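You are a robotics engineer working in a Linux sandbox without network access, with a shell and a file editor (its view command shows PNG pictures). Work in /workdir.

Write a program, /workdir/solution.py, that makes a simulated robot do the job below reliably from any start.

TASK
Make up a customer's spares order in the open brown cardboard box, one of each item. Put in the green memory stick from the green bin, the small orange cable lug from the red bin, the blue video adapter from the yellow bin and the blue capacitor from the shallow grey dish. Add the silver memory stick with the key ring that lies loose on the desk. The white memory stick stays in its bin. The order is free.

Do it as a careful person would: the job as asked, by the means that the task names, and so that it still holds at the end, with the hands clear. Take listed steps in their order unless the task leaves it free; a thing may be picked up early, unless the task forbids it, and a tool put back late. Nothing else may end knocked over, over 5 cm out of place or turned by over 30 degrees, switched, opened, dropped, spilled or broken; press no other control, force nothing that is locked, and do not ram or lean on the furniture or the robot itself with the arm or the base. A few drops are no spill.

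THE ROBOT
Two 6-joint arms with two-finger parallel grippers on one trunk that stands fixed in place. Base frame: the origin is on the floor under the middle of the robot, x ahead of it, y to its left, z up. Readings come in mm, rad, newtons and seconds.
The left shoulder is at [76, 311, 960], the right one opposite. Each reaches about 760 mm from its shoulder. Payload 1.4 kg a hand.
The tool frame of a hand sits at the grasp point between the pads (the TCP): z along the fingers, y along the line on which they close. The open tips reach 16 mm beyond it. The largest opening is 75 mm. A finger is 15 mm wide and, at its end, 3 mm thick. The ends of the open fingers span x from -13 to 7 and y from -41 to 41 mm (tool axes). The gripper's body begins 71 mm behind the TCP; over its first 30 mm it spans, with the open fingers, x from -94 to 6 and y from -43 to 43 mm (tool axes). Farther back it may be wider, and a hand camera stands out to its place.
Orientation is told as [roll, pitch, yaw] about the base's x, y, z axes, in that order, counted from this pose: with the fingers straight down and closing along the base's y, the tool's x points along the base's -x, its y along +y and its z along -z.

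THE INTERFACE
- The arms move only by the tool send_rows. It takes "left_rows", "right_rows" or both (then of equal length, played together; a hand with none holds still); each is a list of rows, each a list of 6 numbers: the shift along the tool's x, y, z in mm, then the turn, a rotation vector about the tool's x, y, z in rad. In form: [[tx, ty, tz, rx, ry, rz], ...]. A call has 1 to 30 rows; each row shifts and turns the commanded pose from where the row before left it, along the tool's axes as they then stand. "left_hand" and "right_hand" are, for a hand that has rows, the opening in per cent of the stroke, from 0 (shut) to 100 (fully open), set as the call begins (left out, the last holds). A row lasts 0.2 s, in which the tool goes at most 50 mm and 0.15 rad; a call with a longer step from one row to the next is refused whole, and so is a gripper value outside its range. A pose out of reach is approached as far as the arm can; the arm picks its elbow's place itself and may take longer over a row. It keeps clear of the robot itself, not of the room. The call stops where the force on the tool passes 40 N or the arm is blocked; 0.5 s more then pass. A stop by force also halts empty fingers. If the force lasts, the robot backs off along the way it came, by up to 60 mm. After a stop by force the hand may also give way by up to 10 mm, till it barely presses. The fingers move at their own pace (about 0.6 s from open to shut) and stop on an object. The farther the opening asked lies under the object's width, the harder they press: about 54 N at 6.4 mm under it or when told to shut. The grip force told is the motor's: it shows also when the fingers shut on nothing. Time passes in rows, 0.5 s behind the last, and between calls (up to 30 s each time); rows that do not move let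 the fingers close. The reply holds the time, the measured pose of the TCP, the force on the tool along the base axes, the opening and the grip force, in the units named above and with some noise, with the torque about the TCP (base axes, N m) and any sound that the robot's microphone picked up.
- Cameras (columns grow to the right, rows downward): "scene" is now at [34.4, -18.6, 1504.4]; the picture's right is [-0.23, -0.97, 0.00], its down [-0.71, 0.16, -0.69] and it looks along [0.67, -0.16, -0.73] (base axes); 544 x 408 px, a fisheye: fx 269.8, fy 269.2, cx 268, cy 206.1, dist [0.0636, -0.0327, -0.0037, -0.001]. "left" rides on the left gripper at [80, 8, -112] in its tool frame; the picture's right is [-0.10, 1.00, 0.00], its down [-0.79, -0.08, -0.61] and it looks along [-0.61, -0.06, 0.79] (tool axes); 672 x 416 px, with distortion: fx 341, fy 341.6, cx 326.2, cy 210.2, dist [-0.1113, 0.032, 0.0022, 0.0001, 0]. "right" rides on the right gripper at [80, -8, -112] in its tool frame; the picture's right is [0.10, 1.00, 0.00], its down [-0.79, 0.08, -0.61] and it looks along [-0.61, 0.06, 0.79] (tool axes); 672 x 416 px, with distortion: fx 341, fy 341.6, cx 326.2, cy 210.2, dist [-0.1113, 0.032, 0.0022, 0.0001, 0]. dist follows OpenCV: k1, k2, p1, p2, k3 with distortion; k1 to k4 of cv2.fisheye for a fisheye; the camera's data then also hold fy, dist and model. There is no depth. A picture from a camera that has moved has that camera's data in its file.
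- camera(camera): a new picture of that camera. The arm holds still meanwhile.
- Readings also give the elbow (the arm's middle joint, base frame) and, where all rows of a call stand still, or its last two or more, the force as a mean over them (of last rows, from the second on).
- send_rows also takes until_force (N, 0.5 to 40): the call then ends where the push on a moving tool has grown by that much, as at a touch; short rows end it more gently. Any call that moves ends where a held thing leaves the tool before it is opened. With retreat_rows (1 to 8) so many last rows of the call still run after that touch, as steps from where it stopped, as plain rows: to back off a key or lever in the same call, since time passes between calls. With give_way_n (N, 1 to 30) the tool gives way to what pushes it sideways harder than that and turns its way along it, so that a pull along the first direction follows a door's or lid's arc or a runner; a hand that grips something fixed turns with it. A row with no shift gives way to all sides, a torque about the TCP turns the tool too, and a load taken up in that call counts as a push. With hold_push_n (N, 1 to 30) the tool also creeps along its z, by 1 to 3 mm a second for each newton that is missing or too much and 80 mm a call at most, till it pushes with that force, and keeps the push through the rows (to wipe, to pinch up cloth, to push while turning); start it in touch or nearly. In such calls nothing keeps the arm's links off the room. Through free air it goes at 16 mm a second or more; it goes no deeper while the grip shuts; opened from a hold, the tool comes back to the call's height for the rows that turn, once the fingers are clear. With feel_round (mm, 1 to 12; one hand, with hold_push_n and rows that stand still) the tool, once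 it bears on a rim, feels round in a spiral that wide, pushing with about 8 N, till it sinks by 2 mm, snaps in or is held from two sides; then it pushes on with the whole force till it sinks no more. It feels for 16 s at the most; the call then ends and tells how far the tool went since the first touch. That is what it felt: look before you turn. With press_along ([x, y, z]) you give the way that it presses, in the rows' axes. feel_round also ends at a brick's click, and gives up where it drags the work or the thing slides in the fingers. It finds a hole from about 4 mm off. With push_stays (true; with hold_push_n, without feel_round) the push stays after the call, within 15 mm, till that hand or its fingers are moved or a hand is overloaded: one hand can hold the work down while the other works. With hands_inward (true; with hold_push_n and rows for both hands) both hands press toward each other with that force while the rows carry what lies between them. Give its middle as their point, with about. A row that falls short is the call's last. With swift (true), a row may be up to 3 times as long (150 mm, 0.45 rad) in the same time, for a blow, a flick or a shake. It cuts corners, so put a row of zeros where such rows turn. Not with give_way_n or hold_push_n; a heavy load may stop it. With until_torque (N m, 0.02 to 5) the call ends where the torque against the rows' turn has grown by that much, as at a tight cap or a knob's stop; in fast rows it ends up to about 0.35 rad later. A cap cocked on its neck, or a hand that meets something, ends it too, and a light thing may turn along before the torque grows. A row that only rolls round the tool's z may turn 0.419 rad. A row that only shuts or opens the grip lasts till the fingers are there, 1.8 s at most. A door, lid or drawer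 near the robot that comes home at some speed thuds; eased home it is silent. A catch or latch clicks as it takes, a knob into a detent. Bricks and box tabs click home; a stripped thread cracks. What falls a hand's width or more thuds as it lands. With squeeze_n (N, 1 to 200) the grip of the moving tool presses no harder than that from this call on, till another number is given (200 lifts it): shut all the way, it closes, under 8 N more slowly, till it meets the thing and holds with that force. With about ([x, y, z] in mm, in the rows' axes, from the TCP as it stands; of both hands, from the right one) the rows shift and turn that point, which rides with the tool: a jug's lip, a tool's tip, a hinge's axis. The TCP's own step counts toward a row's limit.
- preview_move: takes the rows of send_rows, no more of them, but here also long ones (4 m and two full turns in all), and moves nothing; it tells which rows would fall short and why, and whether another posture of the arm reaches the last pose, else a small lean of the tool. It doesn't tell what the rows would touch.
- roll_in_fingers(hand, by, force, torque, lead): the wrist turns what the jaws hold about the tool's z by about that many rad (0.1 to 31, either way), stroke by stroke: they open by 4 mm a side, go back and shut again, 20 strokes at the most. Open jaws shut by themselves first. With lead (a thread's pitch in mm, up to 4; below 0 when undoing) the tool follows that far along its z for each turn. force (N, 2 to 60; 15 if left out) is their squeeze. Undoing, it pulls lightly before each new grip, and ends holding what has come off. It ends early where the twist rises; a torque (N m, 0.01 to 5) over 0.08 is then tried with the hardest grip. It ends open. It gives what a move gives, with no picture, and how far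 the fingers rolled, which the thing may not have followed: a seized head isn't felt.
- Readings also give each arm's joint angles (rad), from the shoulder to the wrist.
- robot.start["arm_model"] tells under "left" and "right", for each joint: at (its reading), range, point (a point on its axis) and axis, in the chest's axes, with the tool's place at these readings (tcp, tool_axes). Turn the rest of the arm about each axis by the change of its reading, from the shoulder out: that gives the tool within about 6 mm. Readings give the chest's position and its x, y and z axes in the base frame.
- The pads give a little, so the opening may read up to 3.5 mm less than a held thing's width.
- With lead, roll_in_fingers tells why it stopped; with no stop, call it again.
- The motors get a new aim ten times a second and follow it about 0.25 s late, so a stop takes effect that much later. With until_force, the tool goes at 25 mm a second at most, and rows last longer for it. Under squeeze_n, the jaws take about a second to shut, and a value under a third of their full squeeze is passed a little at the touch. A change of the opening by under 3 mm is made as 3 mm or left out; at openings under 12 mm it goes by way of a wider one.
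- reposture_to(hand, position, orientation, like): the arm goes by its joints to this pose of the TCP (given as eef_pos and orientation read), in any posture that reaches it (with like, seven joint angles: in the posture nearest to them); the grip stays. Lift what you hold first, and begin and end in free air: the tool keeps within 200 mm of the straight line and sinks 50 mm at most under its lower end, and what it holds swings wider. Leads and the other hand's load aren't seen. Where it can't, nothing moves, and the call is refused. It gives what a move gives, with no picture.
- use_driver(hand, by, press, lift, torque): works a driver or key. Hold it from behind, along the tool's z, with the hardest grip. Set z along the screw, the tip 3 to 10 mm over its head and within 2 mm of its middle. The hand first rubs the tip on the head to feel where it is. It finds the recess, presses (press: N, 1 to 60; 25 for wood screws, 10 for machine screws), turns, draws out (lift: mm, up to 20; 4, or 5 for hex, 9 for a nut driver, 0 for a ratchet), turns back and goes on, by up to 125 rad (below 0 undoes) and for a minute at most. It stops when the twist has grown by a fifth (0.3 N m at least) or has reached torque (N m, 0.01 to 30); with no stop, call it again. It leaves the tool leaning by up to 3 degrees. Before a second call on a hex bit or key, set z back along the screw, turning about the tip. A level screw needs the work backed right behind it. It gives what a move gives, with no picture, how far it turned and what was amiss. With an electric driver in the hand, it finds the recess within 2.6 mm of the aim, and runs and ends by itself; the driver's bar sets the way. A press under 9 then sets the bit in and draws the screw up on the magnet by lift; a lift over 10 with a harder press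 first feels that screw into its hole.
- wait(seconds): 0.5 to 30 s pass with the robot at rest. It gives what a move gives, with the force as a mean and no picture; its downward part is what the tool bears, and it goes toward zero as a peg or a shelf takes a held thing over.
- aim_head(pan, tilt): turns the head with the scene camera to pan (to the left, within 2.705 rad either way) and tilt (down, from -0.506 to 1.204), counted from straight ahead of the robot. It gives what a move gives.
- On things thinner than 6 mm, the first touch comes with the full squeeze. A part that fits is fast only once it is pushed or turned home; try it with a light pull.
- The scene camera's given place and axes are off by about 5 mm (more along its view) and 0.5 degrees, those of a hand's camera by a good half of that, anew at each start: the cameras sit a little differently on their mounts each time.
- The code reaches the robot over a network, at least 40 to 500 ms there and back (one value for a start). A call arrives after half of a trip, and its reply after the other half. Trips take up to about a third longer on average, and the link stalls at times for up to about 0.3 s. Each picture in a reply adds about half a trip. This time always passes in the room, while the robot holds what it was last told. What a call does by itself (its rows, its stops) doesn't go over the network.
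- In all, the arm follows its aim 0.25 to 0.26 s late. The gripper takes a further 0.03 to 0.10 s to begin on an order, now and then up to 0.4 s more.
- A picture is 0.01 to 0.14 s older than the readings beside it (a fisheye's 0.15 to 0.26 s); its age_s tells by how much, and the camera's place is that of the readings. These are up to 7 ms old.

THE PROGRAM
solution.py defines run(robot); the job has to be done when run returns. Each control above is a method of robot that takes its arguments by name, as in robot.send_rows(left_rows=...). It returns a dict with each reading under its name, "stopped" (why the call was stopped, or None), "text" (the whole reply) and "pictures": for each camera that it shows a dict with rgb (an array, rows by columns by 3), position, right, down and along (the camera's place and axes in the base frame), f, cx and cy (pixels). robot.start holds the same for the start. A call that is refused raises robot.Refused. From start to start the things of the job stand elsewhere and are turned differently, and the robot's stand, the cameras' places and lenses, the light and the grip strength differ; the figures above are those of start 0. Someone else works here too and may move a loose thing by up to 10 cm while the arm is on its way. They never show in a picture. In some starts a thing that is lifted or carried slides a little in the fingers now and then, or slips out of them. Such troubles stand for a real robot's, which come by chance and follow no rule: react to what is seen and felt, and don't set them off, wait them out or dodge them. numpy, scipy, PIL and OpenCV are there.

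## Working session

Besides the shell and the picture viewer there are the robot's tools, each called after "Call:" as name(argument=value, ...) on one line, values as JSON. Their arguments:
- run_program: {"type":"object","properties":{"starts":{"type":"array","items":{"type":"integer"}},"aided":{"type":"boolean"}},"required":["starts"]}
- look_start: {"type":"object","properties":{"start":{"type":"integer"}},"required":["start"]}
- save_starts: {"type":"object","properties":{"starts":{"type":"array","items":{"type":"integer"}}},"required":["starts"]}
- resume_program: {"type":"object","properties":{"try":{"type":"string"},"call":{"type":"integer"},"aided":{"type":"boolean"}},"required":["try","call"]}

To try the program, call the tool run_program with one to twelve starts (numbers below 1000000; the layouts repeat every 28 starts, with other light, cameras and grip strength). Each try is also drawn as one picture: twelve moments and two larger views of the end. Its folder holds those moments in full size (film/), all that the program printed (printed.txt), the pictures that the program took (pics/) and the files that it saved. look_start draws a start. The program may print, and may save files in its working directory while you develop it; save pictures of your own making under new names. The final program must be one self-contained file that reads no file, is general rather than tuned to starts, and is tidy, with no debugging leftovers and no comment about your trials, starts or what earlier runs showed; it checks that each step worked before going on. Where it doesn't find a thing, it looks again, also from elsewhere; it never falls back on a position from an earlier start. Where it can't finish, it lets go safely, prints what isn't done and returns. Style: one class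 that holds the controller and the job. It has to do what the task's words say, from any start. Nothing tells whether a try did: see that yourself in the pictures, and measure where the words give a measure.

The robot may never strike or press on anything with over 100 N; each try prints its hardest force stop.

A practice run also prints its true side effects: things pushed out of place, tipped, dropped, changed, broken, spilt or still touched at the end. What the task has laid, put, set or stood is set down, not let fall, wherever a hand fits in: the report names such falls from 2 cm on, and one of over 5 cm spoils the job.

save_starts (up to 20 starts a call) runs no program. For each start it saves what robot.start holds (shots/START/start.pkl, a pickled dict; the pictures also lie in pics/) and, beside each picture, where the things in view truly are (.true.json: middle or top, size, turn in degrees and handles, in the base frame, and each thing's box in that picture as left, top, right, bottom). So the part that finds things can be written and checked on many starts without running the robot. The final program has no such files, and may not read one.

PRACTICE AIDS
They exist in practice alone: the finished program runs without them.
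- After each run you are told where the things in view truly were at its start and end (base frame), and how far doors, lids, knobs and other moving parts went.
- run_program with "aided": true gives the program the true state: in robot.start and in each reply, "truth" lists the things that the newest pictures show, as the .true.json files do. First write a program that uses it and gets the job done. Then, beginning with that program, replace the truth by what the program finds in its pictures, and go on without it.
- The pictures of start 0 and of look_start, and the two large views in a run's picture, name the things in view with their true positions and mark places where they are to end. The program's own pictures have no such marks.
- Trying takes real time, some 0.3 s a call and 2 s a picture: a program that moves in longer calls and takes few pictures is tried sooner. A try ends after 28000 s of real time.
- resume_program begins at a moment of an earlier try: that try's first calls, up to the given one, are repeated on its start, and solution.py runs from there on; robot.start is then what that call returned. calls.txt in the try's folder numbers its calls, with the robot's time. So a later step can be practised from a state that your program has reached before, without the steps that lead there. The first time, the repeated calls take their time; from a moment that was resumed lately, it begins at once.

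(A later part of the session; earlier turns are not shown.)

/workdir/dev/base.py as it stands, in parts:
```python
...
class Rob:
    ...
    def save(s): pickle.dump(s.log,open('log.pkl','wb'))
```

Call:
run_program(starts=[2001,2002,2003,2004,2005,2006,2007,2008,2009,2010,2011,2012])

```text
start 2001: the program ran to its end; ended at 381 s after 196 calls; force stops 0; side effects: none; picture: runs/022_start2001/film.png
truly, at the start (base frame, mm): memory stick middle [440.0, 327.0, 768.0], turned 180.0 degrees; shipping box middle [470.0, 130.0, 795.0], turned 180.0 degrees; cable lug middle [620.0, 320.0, 769.0], turned -178.0 degrees; video adapter middle [430.0, -37.0, 771.0], turned 180.0 degrees; capacitor middle [430.0, -155.0, 776.0], turned 180.0 degrees; keyring memory stick middle [693.0, -182.0, 763.0], turned -17.0 degrees; untested bin middle [430.0, -40.0, 780.0], turned 180.0 degrees; parts dish middle [430.0, -155.0, 766.0], turned 180.0 degrees; memory stick middle [440.0, 407.0, 768.0], turned 180.0 degrees; passed bin middle [440.0, 340.0, 785.0], turned 180.0 degrees
truly, at the end (base frame, mm): memory stick middle [417.0, 170.0, 768.0], turned 40.0 degrees; shipping box middle [470.0, 130.0, 795.0], turned 180.0 degrees; cable lug middle [522.0, 173.0, 769.0], turned 135.0 degrees; video adapter middle [444.0, 105.0, 771.0], turned 167.0 degrees; capacitor middle [394.0, 90.0, 776.0], turned 166.0 degrees; keyring memory stick middle [509.0, 90.0, 767.0], turned -80.0 degrees; memory stick middle [440.0, 407.0, 768.0], turned 180.0 degrees; passed bin middle [440.0, 340.0, 785.0], turned 180.0 degrees; parts dish middle [430.0, -155.0, 766.0], turned 180.0 degrees; aluminium laptop middle [600.0, -580.0, 770.0], turned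 -90.0 degrees; failed bin middle [620.0, 350.0, 785.0], turned 180.0 degrees
truly, parts that move: aluminium laptop lid turns from 0 (shut) to 112 (open) degrees: 118.3 at the start, 118.3 to 118.3 on the way, 118.3 at the end; aluminium laptop power button slides from 0 (shut) to 2 (open) mm: -0 at the start, -0 to -0 on the way, -0 at the end
The order is complete.

start 2002: the program ran to its end; ended at 259 s after 166 calls; force stops 0; side effects: none; picture: runs/022_start2002/film.png
truly, at the start (base frame, mm): memory stick middle [390.0, 277.0, 768.0], turned 180.0 degrees; shipping box middle [420.0, 80.0, 795.0], turned 180.0 degrees; cable lug middle [570.0, 270.0, 769.0], turned -178.0 degrees; video adapter middle [380.0, -87.0, 771.0], turned 180.0 degrees; capacitor middle [380.0, -205.0, 776.0], turned 180.0 degrees; keyring memory stick middle [552.0, -269.0, 763.0], turned -66.0 degrees; untested bin middle [380.0, -90.0, 780.0], turned 180.0 degrees; memory stick middle [390.0, 357.0, 768.0], turned 180.0 degrees; parts dish middle [380.0, -205.0, 766.0], turned 180.0 degrees; passed bin middle [390.0, 290.0, 785.0], turned 180.0 degrees; failed bin middle [570.0, 300.0, 785.0], turned 180.0 degrees
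truly, at the end (base frame, mm): memory stick middle [365.0, 115.0, 768.0], turned -149.0 degrees; shipping box middle [418.0, 79.0, 795.0], turned -180.0 degrees; cable lug middle [460.0, 119.0, 769.0], turned 114.0 degrees; video adapter middle [402.0, 51.0, 771.0], turned 126.0 degrees; capacitor middle [342.0, 40.0, 776.0], turned 169.0 degrees; keyring memory stick middle [459.0, 39.0, 767.0], turned -79.0 degrees; memory stick middle [390.0, 357.0, 768.0], turned 180.0 degrees; passed bin middle [390.0, 290.0, 785.0], turned 180.0 degrees; parts dish middle [380.0, -205.0, 766.0], turned 180.0 degrees; failed bin middle [570.0, 300.0, 785.0], turned 180.0 degrees; aluminium laptop middle [550.0, -630.0, 770.0], turned -90.0 degrees; untested bin middle [380.0, -90.0, 780.0], turned 180.0 degrees
truly, parts that move: aluminium laptop power button slides from 0 (shut) to 2 (open) mm: -0 at the start, -0 to -0 on the way, -0 at the end; aluminium laptop lid turns from 0 (shut) to 112 (open) degrees: 118.3 at the start, 118.3 to 118.3 on the way, 118.3 at the end
The order is complete.

start 2003: the program ran to its end; ended at 345 s after 197 calls; force stops 0; side effects: none; picture: runs/022_start2003/film.png
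truly, at the start (base frame, mm): memory stick middle [490.0, 327.0, 768.0], turned -180.0 degrees; shipping box middle [520.0, 130.0, 795.0], turned -180.0 degrees; cable lug middle [670.0, 320.0, 769.0], turned -178.0 degrees; video adapter middle [480.0, -37.0, 771.0], turned -180.0 degrees; capacitor middle [480.0, -155.0, 776.0], turned -180.0 degrees; keyring memory stick middle [657.0, -118.0, 763.0], turned -124.0 degrees; parts dish middle [480.0, -155.0, 766.0], turned -180.0 degrees; untested bin middle [480.0, -40.0, 780.0], turned -180.0 degrees; memory stick middle [490.0, 407.0, 768.0], turned 180.0 degrees; passed bin middle [490.0, 340.0, 785.0], turned -180.0 degrees; aluminium laptop middle [650.0, -580.0, 770.0], turned -90.0 degrees
truly, at the end (base frame, mm): memory stick middle [463.0, 172.0, 768.0], turned 4.0 degrees; shipping box middle [520.0, 130.0, 795.0], turned -180.0 degrees; cable lug middle [570.0, 173.0, 769.0], turned 102.0 degrees; video adapter middle [494.0, 116.0, 771.0], turned 165.0 degrees; capacitor middle [460.0, 114.0, 776.0], turned 160.0 degrees; keyring memory stick middle [556.0, 90.0, 767.0], turned -81.0 degrees; memory stick middle [490.0, 407.0, 768.0], turned 180.0 degrees; passed bin middle [490.0, 340.0, 785.0], turned 180.0 degrees; parts dish middle [480.0, -155.0, 766.0], turned -180.0 degrees
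truly, parts that move: aluminium laptop lid turns from 0 (shut) to 112 (open) degrees: 118.3 at the start, 118.3 to 118.3 on the way, 118.3 at the end; aluminium laptop power button slides from 0 (shut) to 2 (open) mm: -0 at the start, -0 to -0 on the way, -0 at the end
The order is complete.

start 2004: the program ran to its end; ended at 322 s after 212 calls; force stops 0; side effects: none; picture: runs/022_start2004/film.png
truly, at the start (base frame, mm): memory stick middle [440.0, 227.0, 768.0], turned 180.0 degrees; shipping box middle [470.0, 30.0, 795.0], turned 180.0 degrees; cable lug middle [620.0, 220.0, 769.0], turned -178.0 degrees; video adapter middle [430.0, -137.0, 771.0], turned 180.0 degrees; capacitor middle [430.0, -255.0, 776.0], turned 180.0 degrees; keyring memory stick middle [566.0, -214.0, 763.0], turned 16.0 degrees; untested bin middle [430.0, -140.0, 780.0], turned 180.0 degrees; parts dish middle [430.0, -255.0, 766.0], turned 180.0 degrees; memory stick middle [440.0, 307.0, 768.0], turned 180.0 degrees; passed bin middle [440.0, 240.0, 785.0], turned 180.0 degrees
truly, at the end (base frame, mm): memory stick middle [453.0, 73.0, 768.0], turned -149.0 degrees; shipping box middle [470.0, 30.0, 795.0], turned 180.0 degrees; cable lug middle [529.0, 60.0, 769.0], turned 69.0 degrees; video adapter middle [415.0, -10.0, 771.0], turned 159.0 degrees; capacitor middle [404.0, 48.0, 776.0], turned -180.0 degrees; keyring memory stick middle [513.0, -2.0, 767.0], turned -105.0 degrees; memory stick middle [440.0, 307.0, 768.0], turned 180.0 degrees; passed bin middle [440.0, 240.0, 785.0], turned 180.0 degrees; parts dish middle [432.0, -248.0, 766.0], turned 176.0 degrees; untested bin middle [430.0, -140.0, 780.0], turned 180.0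 degrees
truly, parts that move: aluminium laptop power button slides from 0 (shut) to 2 (open) mm: -0 at the start, -0 to -0 on the way, -0 at the end
The order is complete.

start 2005: the program ran to its end; ended at 273 s after 164 calls; force stops 0; side effects: none; picture: runs/022_start2005/film.png
truly, at the start (base frame, mm): memory stick middle [390.0, 327.0, 768.0], turned -180.0 degrees; shipping box middle [420.0, 130.0, 795.0], turned -180.0 degrees; cable lug middle [570.0, 320.0, 769.0], turned -178.0 degrees; video adapter middle [380.0, -37.0, 771.0], turned -180.0 degrees; capacitor middle [380.0, -155.0, 776.0], turned -180.0 degrees; keyring memory stick middle [597.0, -133.0, 763.0], turned 34.0 degrees; parts dish middle [380.0, -155.0, 766.0], turned -180.0 degrees; passed bin middle [390.0, 340.0, 785.0], turned -180.0 degrees; untested bin middle [380.0, -40.0, 780.0], turned -180.0 degrees; aluminium laptop power button middle [653.0, -426.0, 781.0], slid to -0.0 (shut 0.0, open 2.0); memory stick middle [390.0, 407.0, 768.0], turned 180.0 degrees; aluminium laptop middle [550.0, -580.0, 770.0], turned -90.0 degrees; failed bin middle [570.0, 350.0, 785.0], turned 180.0 degrees; aluminium laptop lid middle [745.0, -580.0, 903.0], turned to 118.3 degrees (shut 0.0, open 112.0)
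truly, at the end (base frame, mm): memory stick middle [363.0, 174.0, 768.0], turned 37.0 degrees; shipping box middle [417.0, 131.0, 795.0], turned 180.0 degrees; cable lug middle [500.0, 172.0, 769.0], turned 39.0 degrees; video adapter middle [402.0, 94.0, 771.0], turned 169.0 degrees; capacitor middle [352.0, 90.0, 776.0], turned -163.0 degrees; keyring memory stick middle [448.0, 144.0, 767.0], turned 167.0 degrees; memory stick middle [390.0, 407.0, 768.0], turned -180.0 degrees; passed bin middle [390.0, 340.0, 785.0], turned -180.0 degrees; failed bin middle [570.0, 350.0, 785.0], turned -180.0 degrees; aluminium laptop middle [550.0, -580.0, 770.0], turned -90.0 degrees; parts dish middle [380.0, -155.0, 766.0], turned 180.0 degrees; aluminium laptop power button middle [653.0, -426.0, 781.0], slid to -0.0 (shut 0.0, open 2.0)
truly, parts that move: aluminium laptop power button slides from 0 (shut) to 2 (open) mm: -0 at the start, -0 to -0 on the way, -0 at the end; aluminium laptop lid turns from 0 (shut) to 112 (open) degrees: 118.3 at the start, 118.3 to 118.3 on the way, 118.3 at the end
The order is complete.

start 2006: the program ran to its end; ended at 340 s after 185 calls; force stops 0; side effects: none; picture: runs/022_start2006/film.png
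truly, at the start (base frame, mm): memory stick middle [440.0, 327.0, 768.0], turned 180.0 degrees; shipping box middle [470.0, 130.0, 795.0], turned 180.0 degrees; cable lug middle [620.0, 320.0, 769.0], turned -178.0 degrees; video adapter middle [430.0, -37.0, 771.0], turned 180.0 degrees; capacitor middle [430.0, -155.0, 776.0], turned 180.0 degrees; keyring memory stick middle [698.0, -112.0, 763.0], turned 76.0 degrees; passed bin middle [440.0, 340.0, 785.0], turned 180.0 degrees; untested bin middle [430.0, -40.0, 780.0], turned 180.0 degrees; parts dish middle [430.0, -155.0, 766.0], turned 180.0 degrees; memory stick middle [440.0, 407.0, 768.0], turned 180.0 degrees; failed bin middle [620.0, 350.0, 785.0], turned 180.0 degrees
truly, at the end (base frame, mm): memory stick middle [478.0, 172.0, 768.0], turned 43.0 degrees; shipping box middle [470.0, 130.0, 795.0], turned 180.0 degrees; cable lug middle [536.0, 167.0, 769.0], turned 95.0 degrees; video adapter middle [431.0, 127.0, 771.0], turned 110.0 degrees; keyring memory stick middle [494.0, 94.0, 767.0], turned 83.0 degrees; memory stick middle [440.0, 407.0, 768.0], turned -180.0 degrees; passed bin middle [441.0, 340.0, 785.0], turned -180.0 degrees; parts dish middle [430.0, -155.0, 766.0], turned 180.0 degrees; aluminium laptop middle [600.0, -580.0, 770.0], turned -90.0 degrees; failed bin middle [620.0, 350.0, 785.0], turned 180.0 degrees
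truly, parts that move: aluminium laptop power button slides from 0 (shut) to 2 (open) mm: -0 at the start, -0 to -0 on the way, -0 at the end
The order is complete.

start 2007: the program ran to its end; ended at 262 s after 168 calls; force stops 0; side effects: none; picture: runs/022_start2007/film.png
truly, at the start (base frame, mm): memory stick middle [390.0, 277.0, 768.0], turned -180.0 degrees; shipping box middle [420.0, 80.0, 795.0], turned -180.0 degrees; cable lug middle [570.0, 270.0, 769.0], turned -178.0 degrees; video adapter middle [380.0, -87.0, 771.0], turned -180.0 degrees; capacitor middle [380.0, -205.0, 776.0], turned -180.0 degrees; keyring memory stick middle [644.0, -120.0, 763.0], turned -31.0 degrees; untested bin middle [380.0, -90.0, 780.0], turned -180.0 degrees; parts dish middle [380.0, -205.0, 766.0], turned -180.0 degrees; memory stick middle [390.0, 357.0, 768.0], turned 180.0 degrees; passed bin middle [390.0, 290.0, 785.0], turned -180.0 degrees; failed bin middle [570.0, 300.0, 785.0], turned 180.0 degrees
truly, at the end (base frame, mm): memory stick middle [402.0, 123.0, 768.0], turned -147.0 degrees; shipping box middle [420.0, 80.0, 795.0], turned -180.0 degrees; cable lug middle [464.0, 120.0, 769.0], turned 86.0 degrees; video adapter middle [367.0, 42.0, 771.0], turned 148.0 degrees; capacitor middle [355.0, 101.0, 776.0], turned -169.0 degrees; keyring memory stick middle [460.0, 49.0, 767.0], turned -99.0 degrees; memory stick middle [391.0, 357.0, 768.0], turned -180.0 degrees; passed bin middle [392.0, 290.0, 785.0], turned -180.0 degrees; parts dish middle [380.0, -205.0, 766.0], turned -180.0 degrees; failed bin middle [570.0, 300.0, 785.0], turned 180.0 degrees; aluminium laptop middle [550.0, -630.0, 770.0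], turned -90.0 degrees; untested bin middle [380.0, -90.0, 780.0], turned -180.0 degrees; aluminium laptop power button middle [653.0, -476.0, 781.0], slid to -0.0 (shut 0.0, open 2.0)
truly, parts that move: aluminium laptop power button slides from 0 (shut) to 2 (open) mm: -0 at the start, -0 to -0 on the way, -0 at the end
The order is complete.

start 2008: the program ran to its end; ended at 435 s after 247 calls; force stops 0; side effects: none; picture: runs/022_start2008/film.png
truly, at the start (base frame, mm): memory stick middle [490.0, 277.0, 768.0], turned 180.0 degrees; shipping box middle [520.0, 80.0, 795.0], turned 180.0 degrees; video adapter middle [480.0, -87.0, 771.0], turned 180.0 degrees; capacitor middle [480.0, -205.0, 776.0], turned 180.0 degrees; keyring memory stick middle [748.0, -145.0, 763.0], turned 47.0 degrees; untested bin middle [480.0, -90.0, 780.0], turned 180.0 degrees; memory stick middle [490.0, 357.0, 768.0], turned 180.0 degrees; parts dish middle [480.0, -205.0, 766.0], turned 180.0 degrees; passed bin middle [490.0, 290.0, 785.0], turned 180.0 degrees
truly, at the end (base frame, mm): memory stick middle [538.0, 122.0, 768.0], turned 159.0 degrees; shipping box middle [518.0, 81.0, 795.0], turned -180.0 degrees; cable lug middle [607.0, 127.0, 769.0], turned 86.0 degrees; video adapter middle [480.0, 101.0, 771.0], turned 103.0 degrees; capacitor middle [444.0, 39.0, 776.0], turned -180.0 degrees; keyring memory stick middle [519.0, 75.0, 767.0], turned 99.0 degrees; memory stick middle [490.0, 357.0, 768.0], turned 180.0 degrees; passed bin middle [490.0, 290.0, 785.0], turned 180.0 degrees; parts dish middle [480.0, -205.0, 766.0], turned 180.0 degrees
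truly, parts that move: aluminium laptop power button slides from 0 (shut) to 2 (open) mm: -0 at the start, -0 to -0 on the way, -0 at the end
The order is complete.

start 2009: the program ran to its end; ended at 322 s after 197 calls; force stops 0; side effects: none; picture: runs/022_start2009/film.png
truly, at the start (base frame, mm): memory stick middle [440.0, 327.0, 768.0], turned 180.0 degrees; shipping box middle [470.0, 130.0, 795.0], turned 180.0 degrees; cable lug middle [620.0, 320.0, 769.0], turned -178.0 degrees; video adapter middle [430.0, -37.0, 771.0], turned 180.0 degrees; capacitor middle [430.0, -155.0, 776.0], turned 180.0 degrees; keyring memory stick middle [677.0, -43.0, 763.0], turned -144.0 degrees; untested bin middle [430.0, -40.0, 780.0], turned 180.0 degrees; parts dish middle [430.0, -155.0, 766.0], turned 180.0 degrees; memory stick middle [440.0, 407.0, 768.0], turned 180.0 degrees; passed bin middle [440.0, 340.0, 785.0], turned 180.0 degrees
truly, at the end (base frame, mm): memory stick middle [420.0, 172.0, 768.0], turned 41.0 degrees; shipping box middle [474.0, 129.0, 795.0], turned 180.0 degrees; cable lug middle [515.0, 158.0, 769.0], turned 148.0 degrees; video adapter middle [447.0, 106.0, 771.0], turned 147.0 degrees; capacitor middle [396.0, 88.0, 776.0], turned 161.0 degrees; keyring memory stick middle [512.0, 101.0, 767.0], turned -78.0 degrees; memory stick middle [440.0, 407.0, 768.0], turned 180.0 degrees; passed bin middle [440.0, 340.0, 785.0], turned 180.0 degrees; parts dish middle [430.0, -155.0, 766.0], turned 180.0 degrees; aluminium laptop middle [600.0, -580.0, 770.0], turned -90.0 degrees; failed bin middle [620.0, 350.0, 785.0], turned 180.0 degrees
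truly, parts that move: aluminium laptop power button slides from 0 (shut) to 2 (open) mm: -0 at the start, -0 to -0 on the way, -0 at the end
The order is complete.

start 2010: the program ran to its end; ended at 258 s after 166 calls; force stops 0; side effects: none; picture: runs/022_start2010/film.png
truly, at the start (base frame, mm): memory stick middle [440.0, 227.0, 768.0], turned 180.0 degrees; shipping box middle [470.0, 30.0, 795.0], turned 180.0 degrees; video adapter middle [430.0, -137.0, 771.0], turned 180.0 degrees; capacitor middle [430.0, -255.0, 776.0], turned 180.0 degrees; keyring memory stick middle [665.0, -227.0, 763.0], turned -88.0 degrees; untested bin middle [430.0, -140.0, 780.0], turned 180.0 degrees; memory stick middle [440.0, 307.0, 768.0], turned 180.0 degrees; parts dish middle [430.0, -255.0, 766.0], turned 180.0 degrees; passed bin middle [440.0, 240.0, 785.0], turned 180.0 degrees
truly, at the end (base frame, mm): memory stick middle [428.0, 72.0, 768.0], turned -132.0 degrees; shipping box middle [470.0, 30.0, 795.0], turned 180.0 degrees; cable lug middle [520.0, 71.0, 769.0], turned 115.0 degrees; video adapter middle [418.0, -7.0, 771.0], turned 139.0 degrees; capacitor middle [393.0, 36.0, 776.0], turned 171.0 degrees; keyring memory stick middle [511.0, -5.0, 767.0], turned -87.0 degrees; memory stick middle [441.0, 307.0, 768.0], turned -180.0 degrees; parts dish middle [430.0, -255.0, 766.0], turned 180.0 degrees; passed bin middle [441.0, 240.0, 785.0], turned -180.0 degrees; untested bin middle [430.0, -140.0, 780.0], turned 180.0 degrees
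truly, parts that move: aluminium laptop power button slides from 0 (shut) to 2 (open) mm: -0 at the start, -0 to -0 on the way, -0 at the end
The order is complete.

start 2011: the program ran to its end; ended at 304 s after 191 calls; force stops 0; side effects: none; picture: runs/022_start2011/film.png
truly, at the start (base frame, mm): memory stick middle [440.0, 277.0, 768.0], turned 180.0 degrees; shipping box middle [470.0, 80.0, 795.0], turned 180.0 degrees; video adapter middle [430.0, -87.0, 771.0], turned 180.0 degrees; keyring memory stick middle [687.0, -15.0, 763.0], turned 106.0 degrees; untested bin middle [430.0, -90.0, 780.0], turned 180.0 degrees; parts dish middle [430.0, -205.0, 766.0], turned 180.0 degrees; memory stick middle [440.0, 357.0, 768.0], turned 180.0 degrees; passed bin middle [440.0, 290.0, 785.0], turned 180.0 degrees
truly, at the end (base frame, mm): memory stick middle [417.0, 117.0, 768.0], turned -146.0 degrees; shipping box middle [470.0, 80.0, 795.0], turned 180.0 degrees; cable lug middle [491.0, 108.0, 769.0], turned -175.0 degrees; video adapter middle [454.0, 44.0, 771.0], turned -179.0 degrees; capacitor middle [403.0, 26.0, 776.0], turned -104.0 degrees; keyring memory stick middle [515.0, 97.0, 767.0], turned 160.0 degrees; memory stick middle [440.0, 357.0, 768.0], turned 180.0 degrees; passed bin middle [440.0, 290.0, 785.0], turned 180.0 degrees; parts dish middle [430.0, -205.0, 766.0], turned 180.0 degrees; failed bin middle [620.0, 300.0, 785.0], turned -180.0 degrees; aluminium laptop middle [600.0, -630.0, 770.0], turned -90.0 degrees
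truly, parts that move: aluminium laptop power button slides from 0 (shut) to 2 (open) mm: -0 at the start, -0 to -0 on the way, -0 at the end; aluminium laptop lid turns from 0 (shut) to 112 (open) degrees: 118.3 at the start, 118.3 to 118.3 on the way, 118.3 at the end
The order is complete.

start 2012: the program ran to its end; ended at 269 s after 181 calls; force stops 0; side effects: none; picture: runs/022_start2012/film.png
truly, at the start (base frame, mm): memory stick middle [390.0, 277.0, 768.0], turned 180.0 degrees; shipping box middle [420.0, 80.0, 795.0], turned 180.0 degrees; video adapter middle [380.0, -87.0, 771.0], turned 180.0 degrees; capacitor middle [380.0, -205.0, 776.0], turned 180.0 degrees; keyring memory stick middle [704.0, -92.0, 763.0], turned 84.0 degrees; untested bin middle [380.0, -90.0, 780.0], turned 180.0 degrees; memory stick middle [390.0, 357.0, 768.0], turned 180.0 degrees; parts dish middle [380.0, -205.0, 766.0], turned 180.0 degrees; passed bin middle [390.0, 290.0, 785.0], turned 180.0 degrees; failed bin middle [570.0, 300.0, 785.0], turned 180.0 degrees
truly, at the end (base frame, mm): memory stick middle [366.0, 117.0, 768.0], turned -150.0 degrees; shipping box middle [420.0, 80.0, 795.0], turned 180.0 degrees; cable lug middle [425.0, 107.0, 769.0], turned 126.0 degrees; video adapter middle [404.0, 41.0, 771.0], turned 144.0 degrees; capacitor middle [354.0, 52.0, 776.0], turned -153.0 degrees; keyring memory stick middle [469.0, 85.0, 767.0], turned -179.0 degrees; memory stick middle [390.0, 357.0, 768.0], turned 180.0 degrees; passed bin middle [390.0, 290.0, 785.0], turned 180.0 degrees; parts dish middle [380.0, -205.0, 766.0], turned 180.0 degrees; failed bin middle [570.0, 300.0, 785.0], turned 180.0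 degrees; aluminium laptop middle [550.0, -630.0, 770.0], turned -90.0 degrees; untested bin middle [380.0, -90.0, 780.0], turned 180.0 degrees
truly, parts that move: aluminium laptop power button slides from 0 (shut) to 2 (open) mm: -0 at the start, -0 to -0 on the way, -0 at the end
The order is complete.
```

```bash
cd /workdir && md5sum solution.py && ls runs | tail -20 && ls runs/022_start2006 && ls runs/022_start2006/pics | tail -20 && cat runs/022_start2006/printed.txt
```

```text
5091c2563174c37d0c2bdd8d41f640b2  solution.py
020_start1009
020_start1010
020_start1011
021_start103
021_start65
021_start74
021_start88
021_start96
022_start2001
022_start2002
022_start2003
022_start2004
022_start2005
022_start2006
022_start2007
022_start2008
022_start2009
022_start2010
022_start2011
022_start2012
calls.txt
film
film.png
pics
printed.txt
solution.py
183_left.json
183_left.png
185_left.json
185_left.png
187_left.json
187_left.png
189_left.json
189_left.png
200_left.json
200_left.png
202_left.json
202_left.png
212_left.json
212_left.png
214_left.json
214_left.png
216_left.json
216_left.png
218_left.json
218_left.png
The order is complete.
```

View /workdir/runs/022_start2006/film.png

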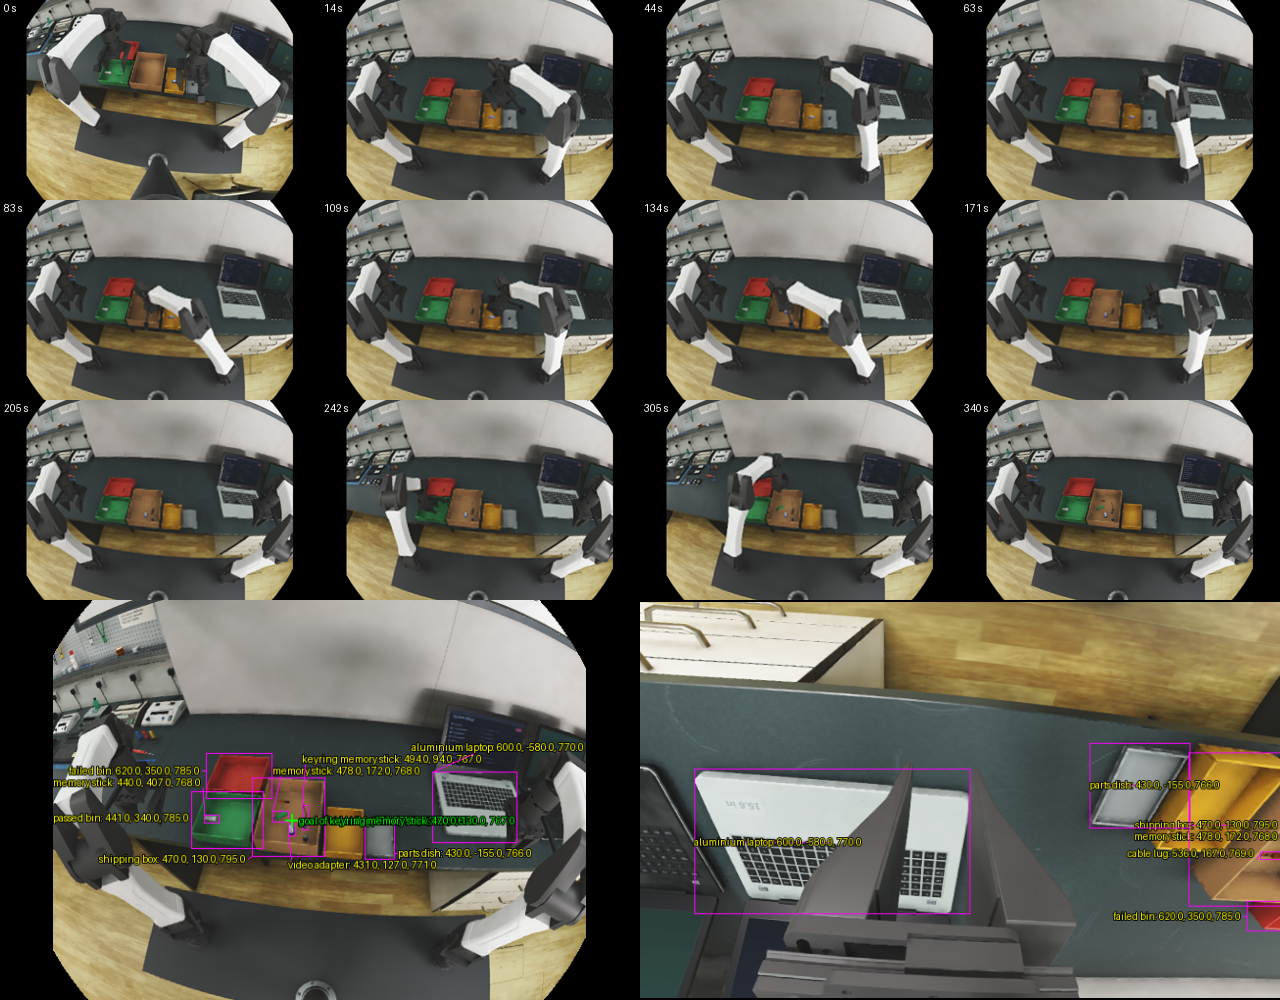

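View /workdir/runs/022_start2006/pics/218_left.png

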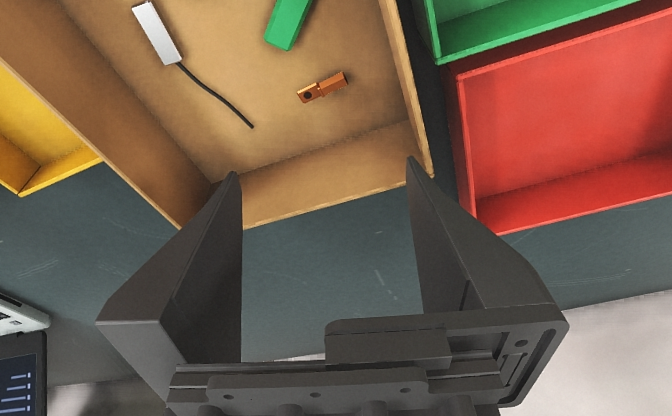

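View /workdir/runs/022_start2006/pics/216_left.png

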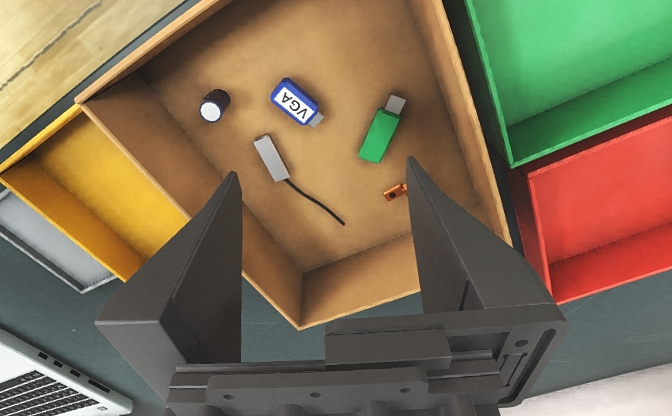

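```bash
cd /workdir && md5sum solution.py runs/022_start20*/solution.py && for d in runs/022_start20*; do echo "$d: $(cat $d/printed.txt | tr '\n' '|') last pics: $(ls $d/pics | grep png | tail -3 | tr '\n' ' ')"; done
```

```text
5091c2563174c37d0c2bdd8d41f640b2  solution.py
5091c2563174c37d0c2bdd8d41f640b2  runs/022_start2001/solution.py
5091c2563174c37d0c2bdd8d41f640b2  runs/022_start2002/solution.py
5091c2563174c37d0c2bdd8d41f640b2  runs/022_start2003/solution.py
5091c2563174c37d0c2bdd8d41f640b2  runs/022_start2004/solution.py
5091c2563174c37d0c2bdd8d41f640b2  runs/022_start2005/solution.py
5091c2563174c37d0c2bdd8d41f640b2  runs/022_start2006/solution.py
5091c2563174c37d0c2bdd8d41f640b2  runs/022_start2007/solution.py
5091c2563174c37d0c2bdd8d41f640b2  runs/022_start2008/solution.py
5091c2563174c37d0c2bdd8d41f640b2  runs/022_start2009/solution.py
5091c2563174c37d0c2bdd8d41f640b2  runs/022_start2010/solution.py
5091c2563174c37d0c2bdd8d41f640b2  runs/022_start2011/solution.py
5091c2563174c37d0c2bdd8d41f640b2  runs/022_start2012/solution.py
runs/022_start2001: The order is complete.| last pics: 218_left.png 228_left.png 230_left.png 
runs/022_start2002: The order is complete.| last pics: 191_left.png 194_left.png 196_left.png 
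runs/022_start2003: The order is complete.| last pics: 217_left.png 226_left.png 228_left.png 
runs/022_start2004: The order is complete.| last pics: 241_left.png 243_left.png 245_left.png 
runs/022_start2005: The order is complete.| last pics: 189_left.png 191_left.png 194_left.png 
runs/022_start2006: The order is complete.| last pics: 214_left.png 216_left.png 218_left.png 
runs/022_start2007: The order is complete.| last pics: 194_left.png 196_left.png 198_left.png 
runs/022_start2008: The order is complete.| last pics: 273_left.png 281_left.png 283_left.png 
runs/022_start2009: The order is complete.| last pics: 224_left.png 226_left.png 228_left.png 
runs/022_start2010: The order is complete.| last pics: 185_left.png 193_left.png 196_left.png 
runs/022_start2011: The order is complete.| last pics: 219_left.png 221_left.png 223_left.png 
runs/022_start2012: The order is complete.| last pics: 208_left.png 210_left.png 213_left.png 
```

```bash
cd /workdir && python3 - <<'E'
import glob, os
from PIL import Image, ImageDraw
runs = sorted(glob.glob('runs/022_start20*'))
for part in range(3):
    sub = runs[part*4:(part+1)*4]
    W, H = 504, 312
    sheet = Image.new('RGB', (W*3, H*len(sub)))
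    for r, d in enumerate(sub):
        pics = sorted(glob.glob(d+'/pics/*.png'))[-3:]
        for c, p in enumerate(pics):
            im = Image.open(p).convert('RGB').resize((W, H), Image.LANCZOS)
            ImageDraw.Draw(im).text((6, H-16), d[-4:]+' '+os.path.basename(p), fill=(255,255,0))
            sheet.paste(im, (c*W, r*H))
    sheet.save(f'dev/final_check_{part}.png')
E
```

```text
(no output)
```

View /workdir/dev/final_check_0.png

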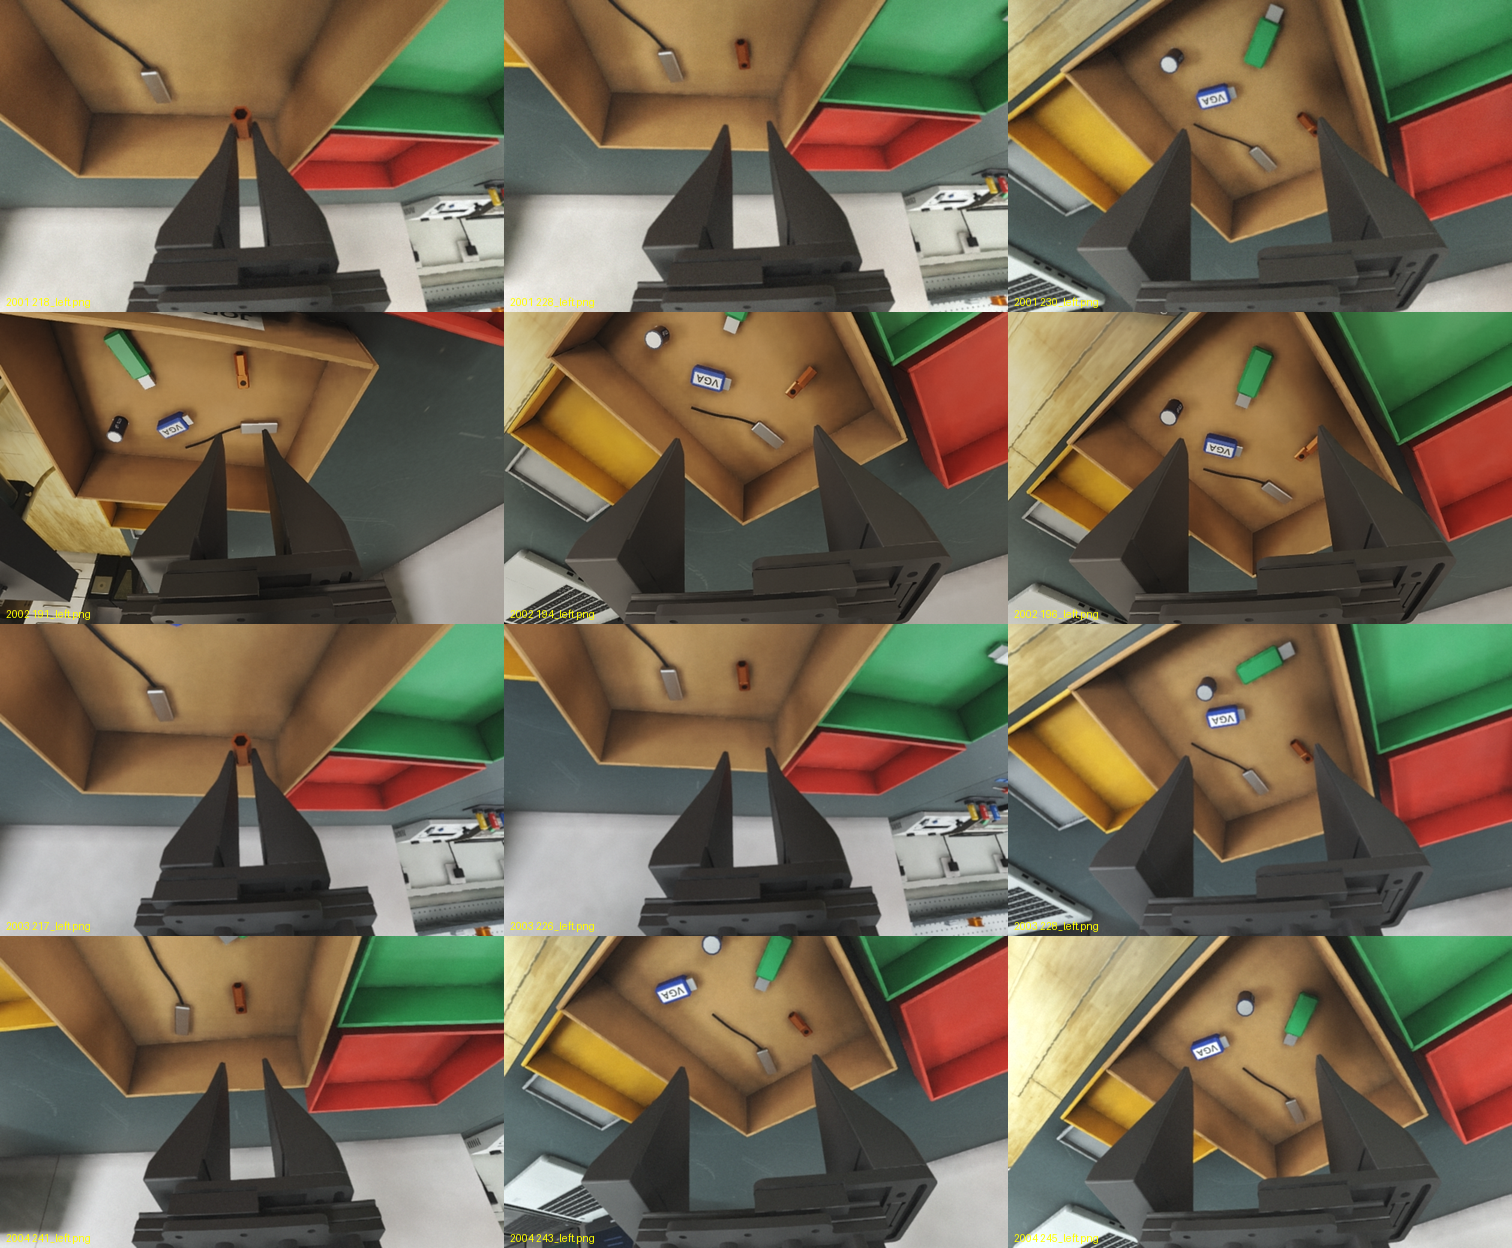

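View /workdir/dev/final_check_1.png

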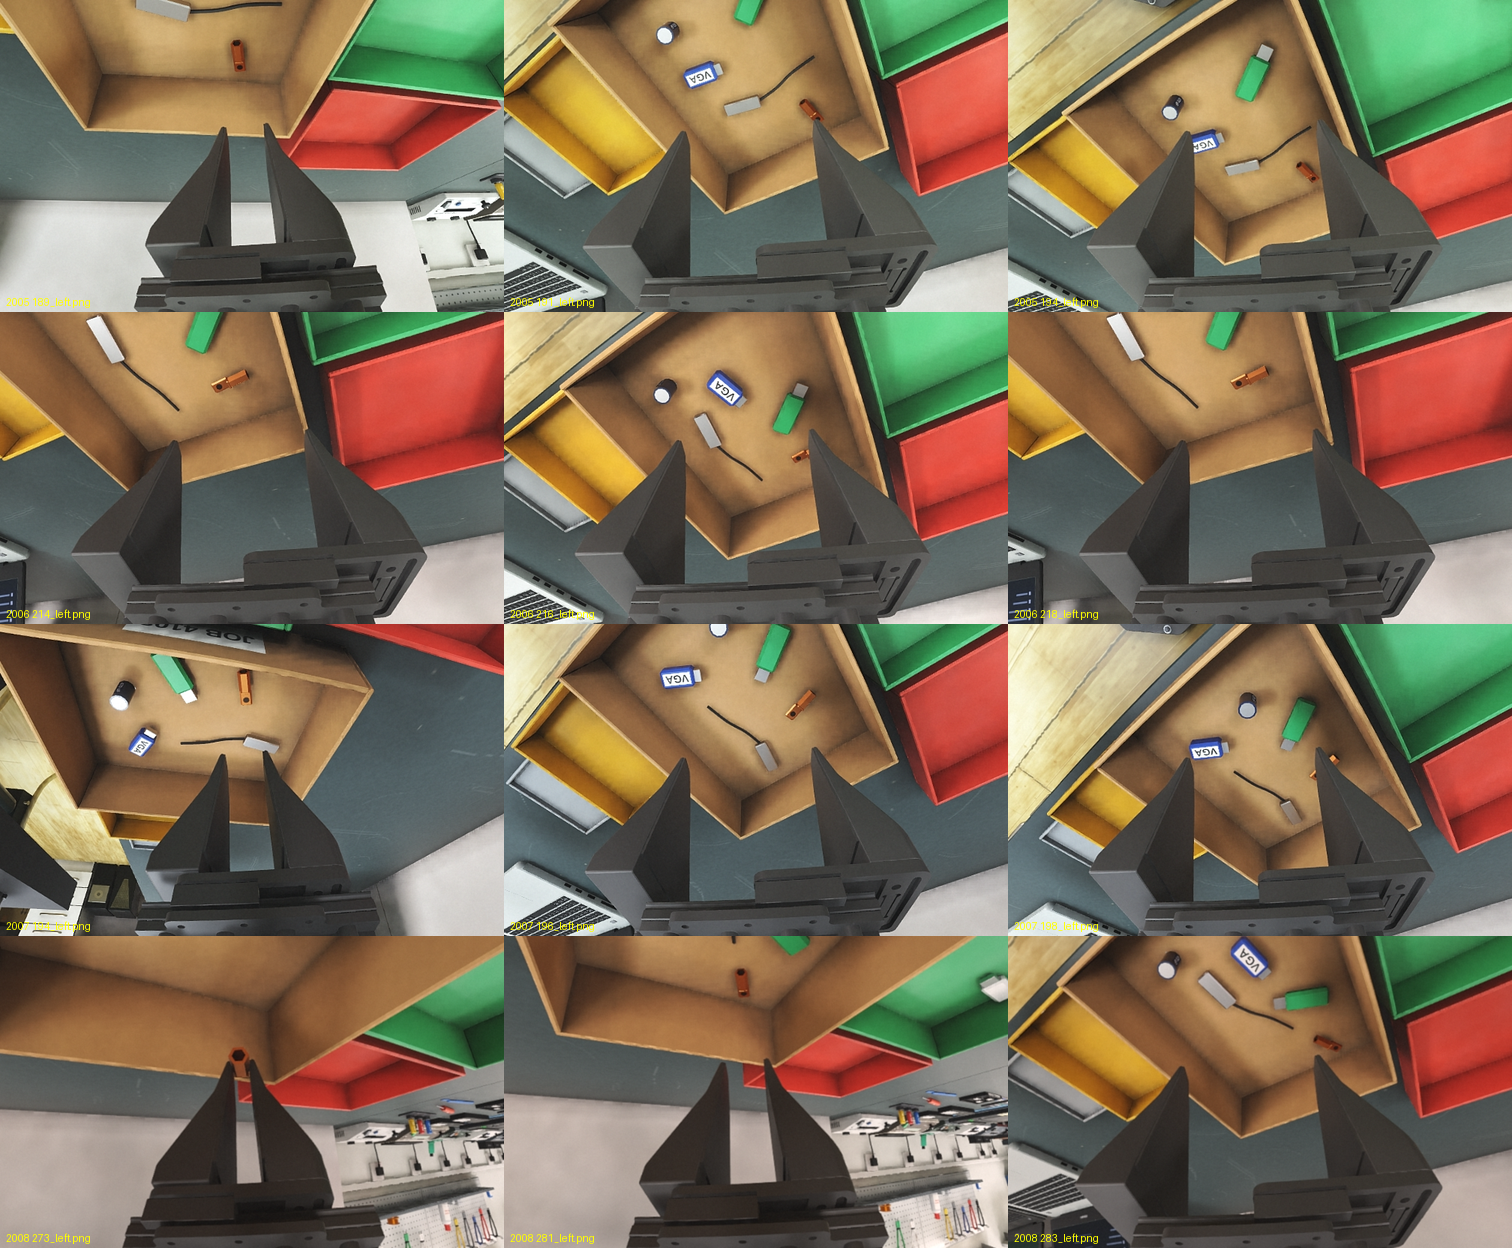

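View /workdir/dev/final_check_2.png

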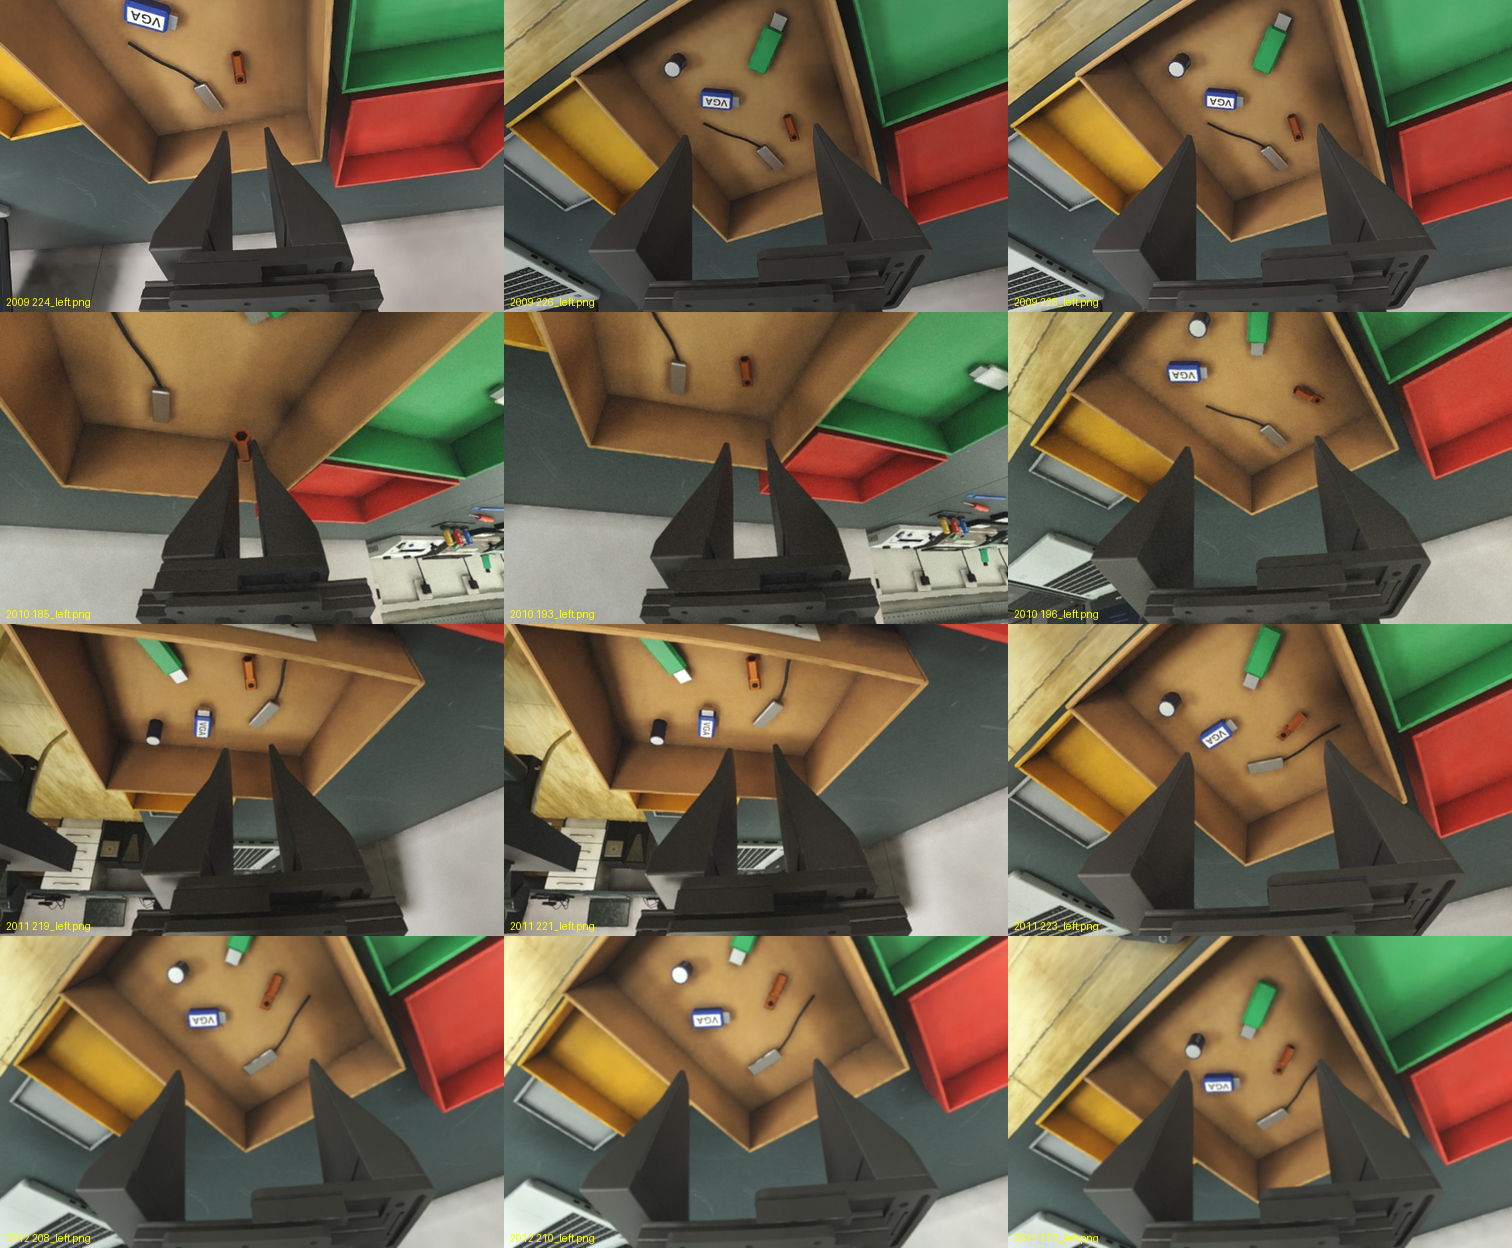

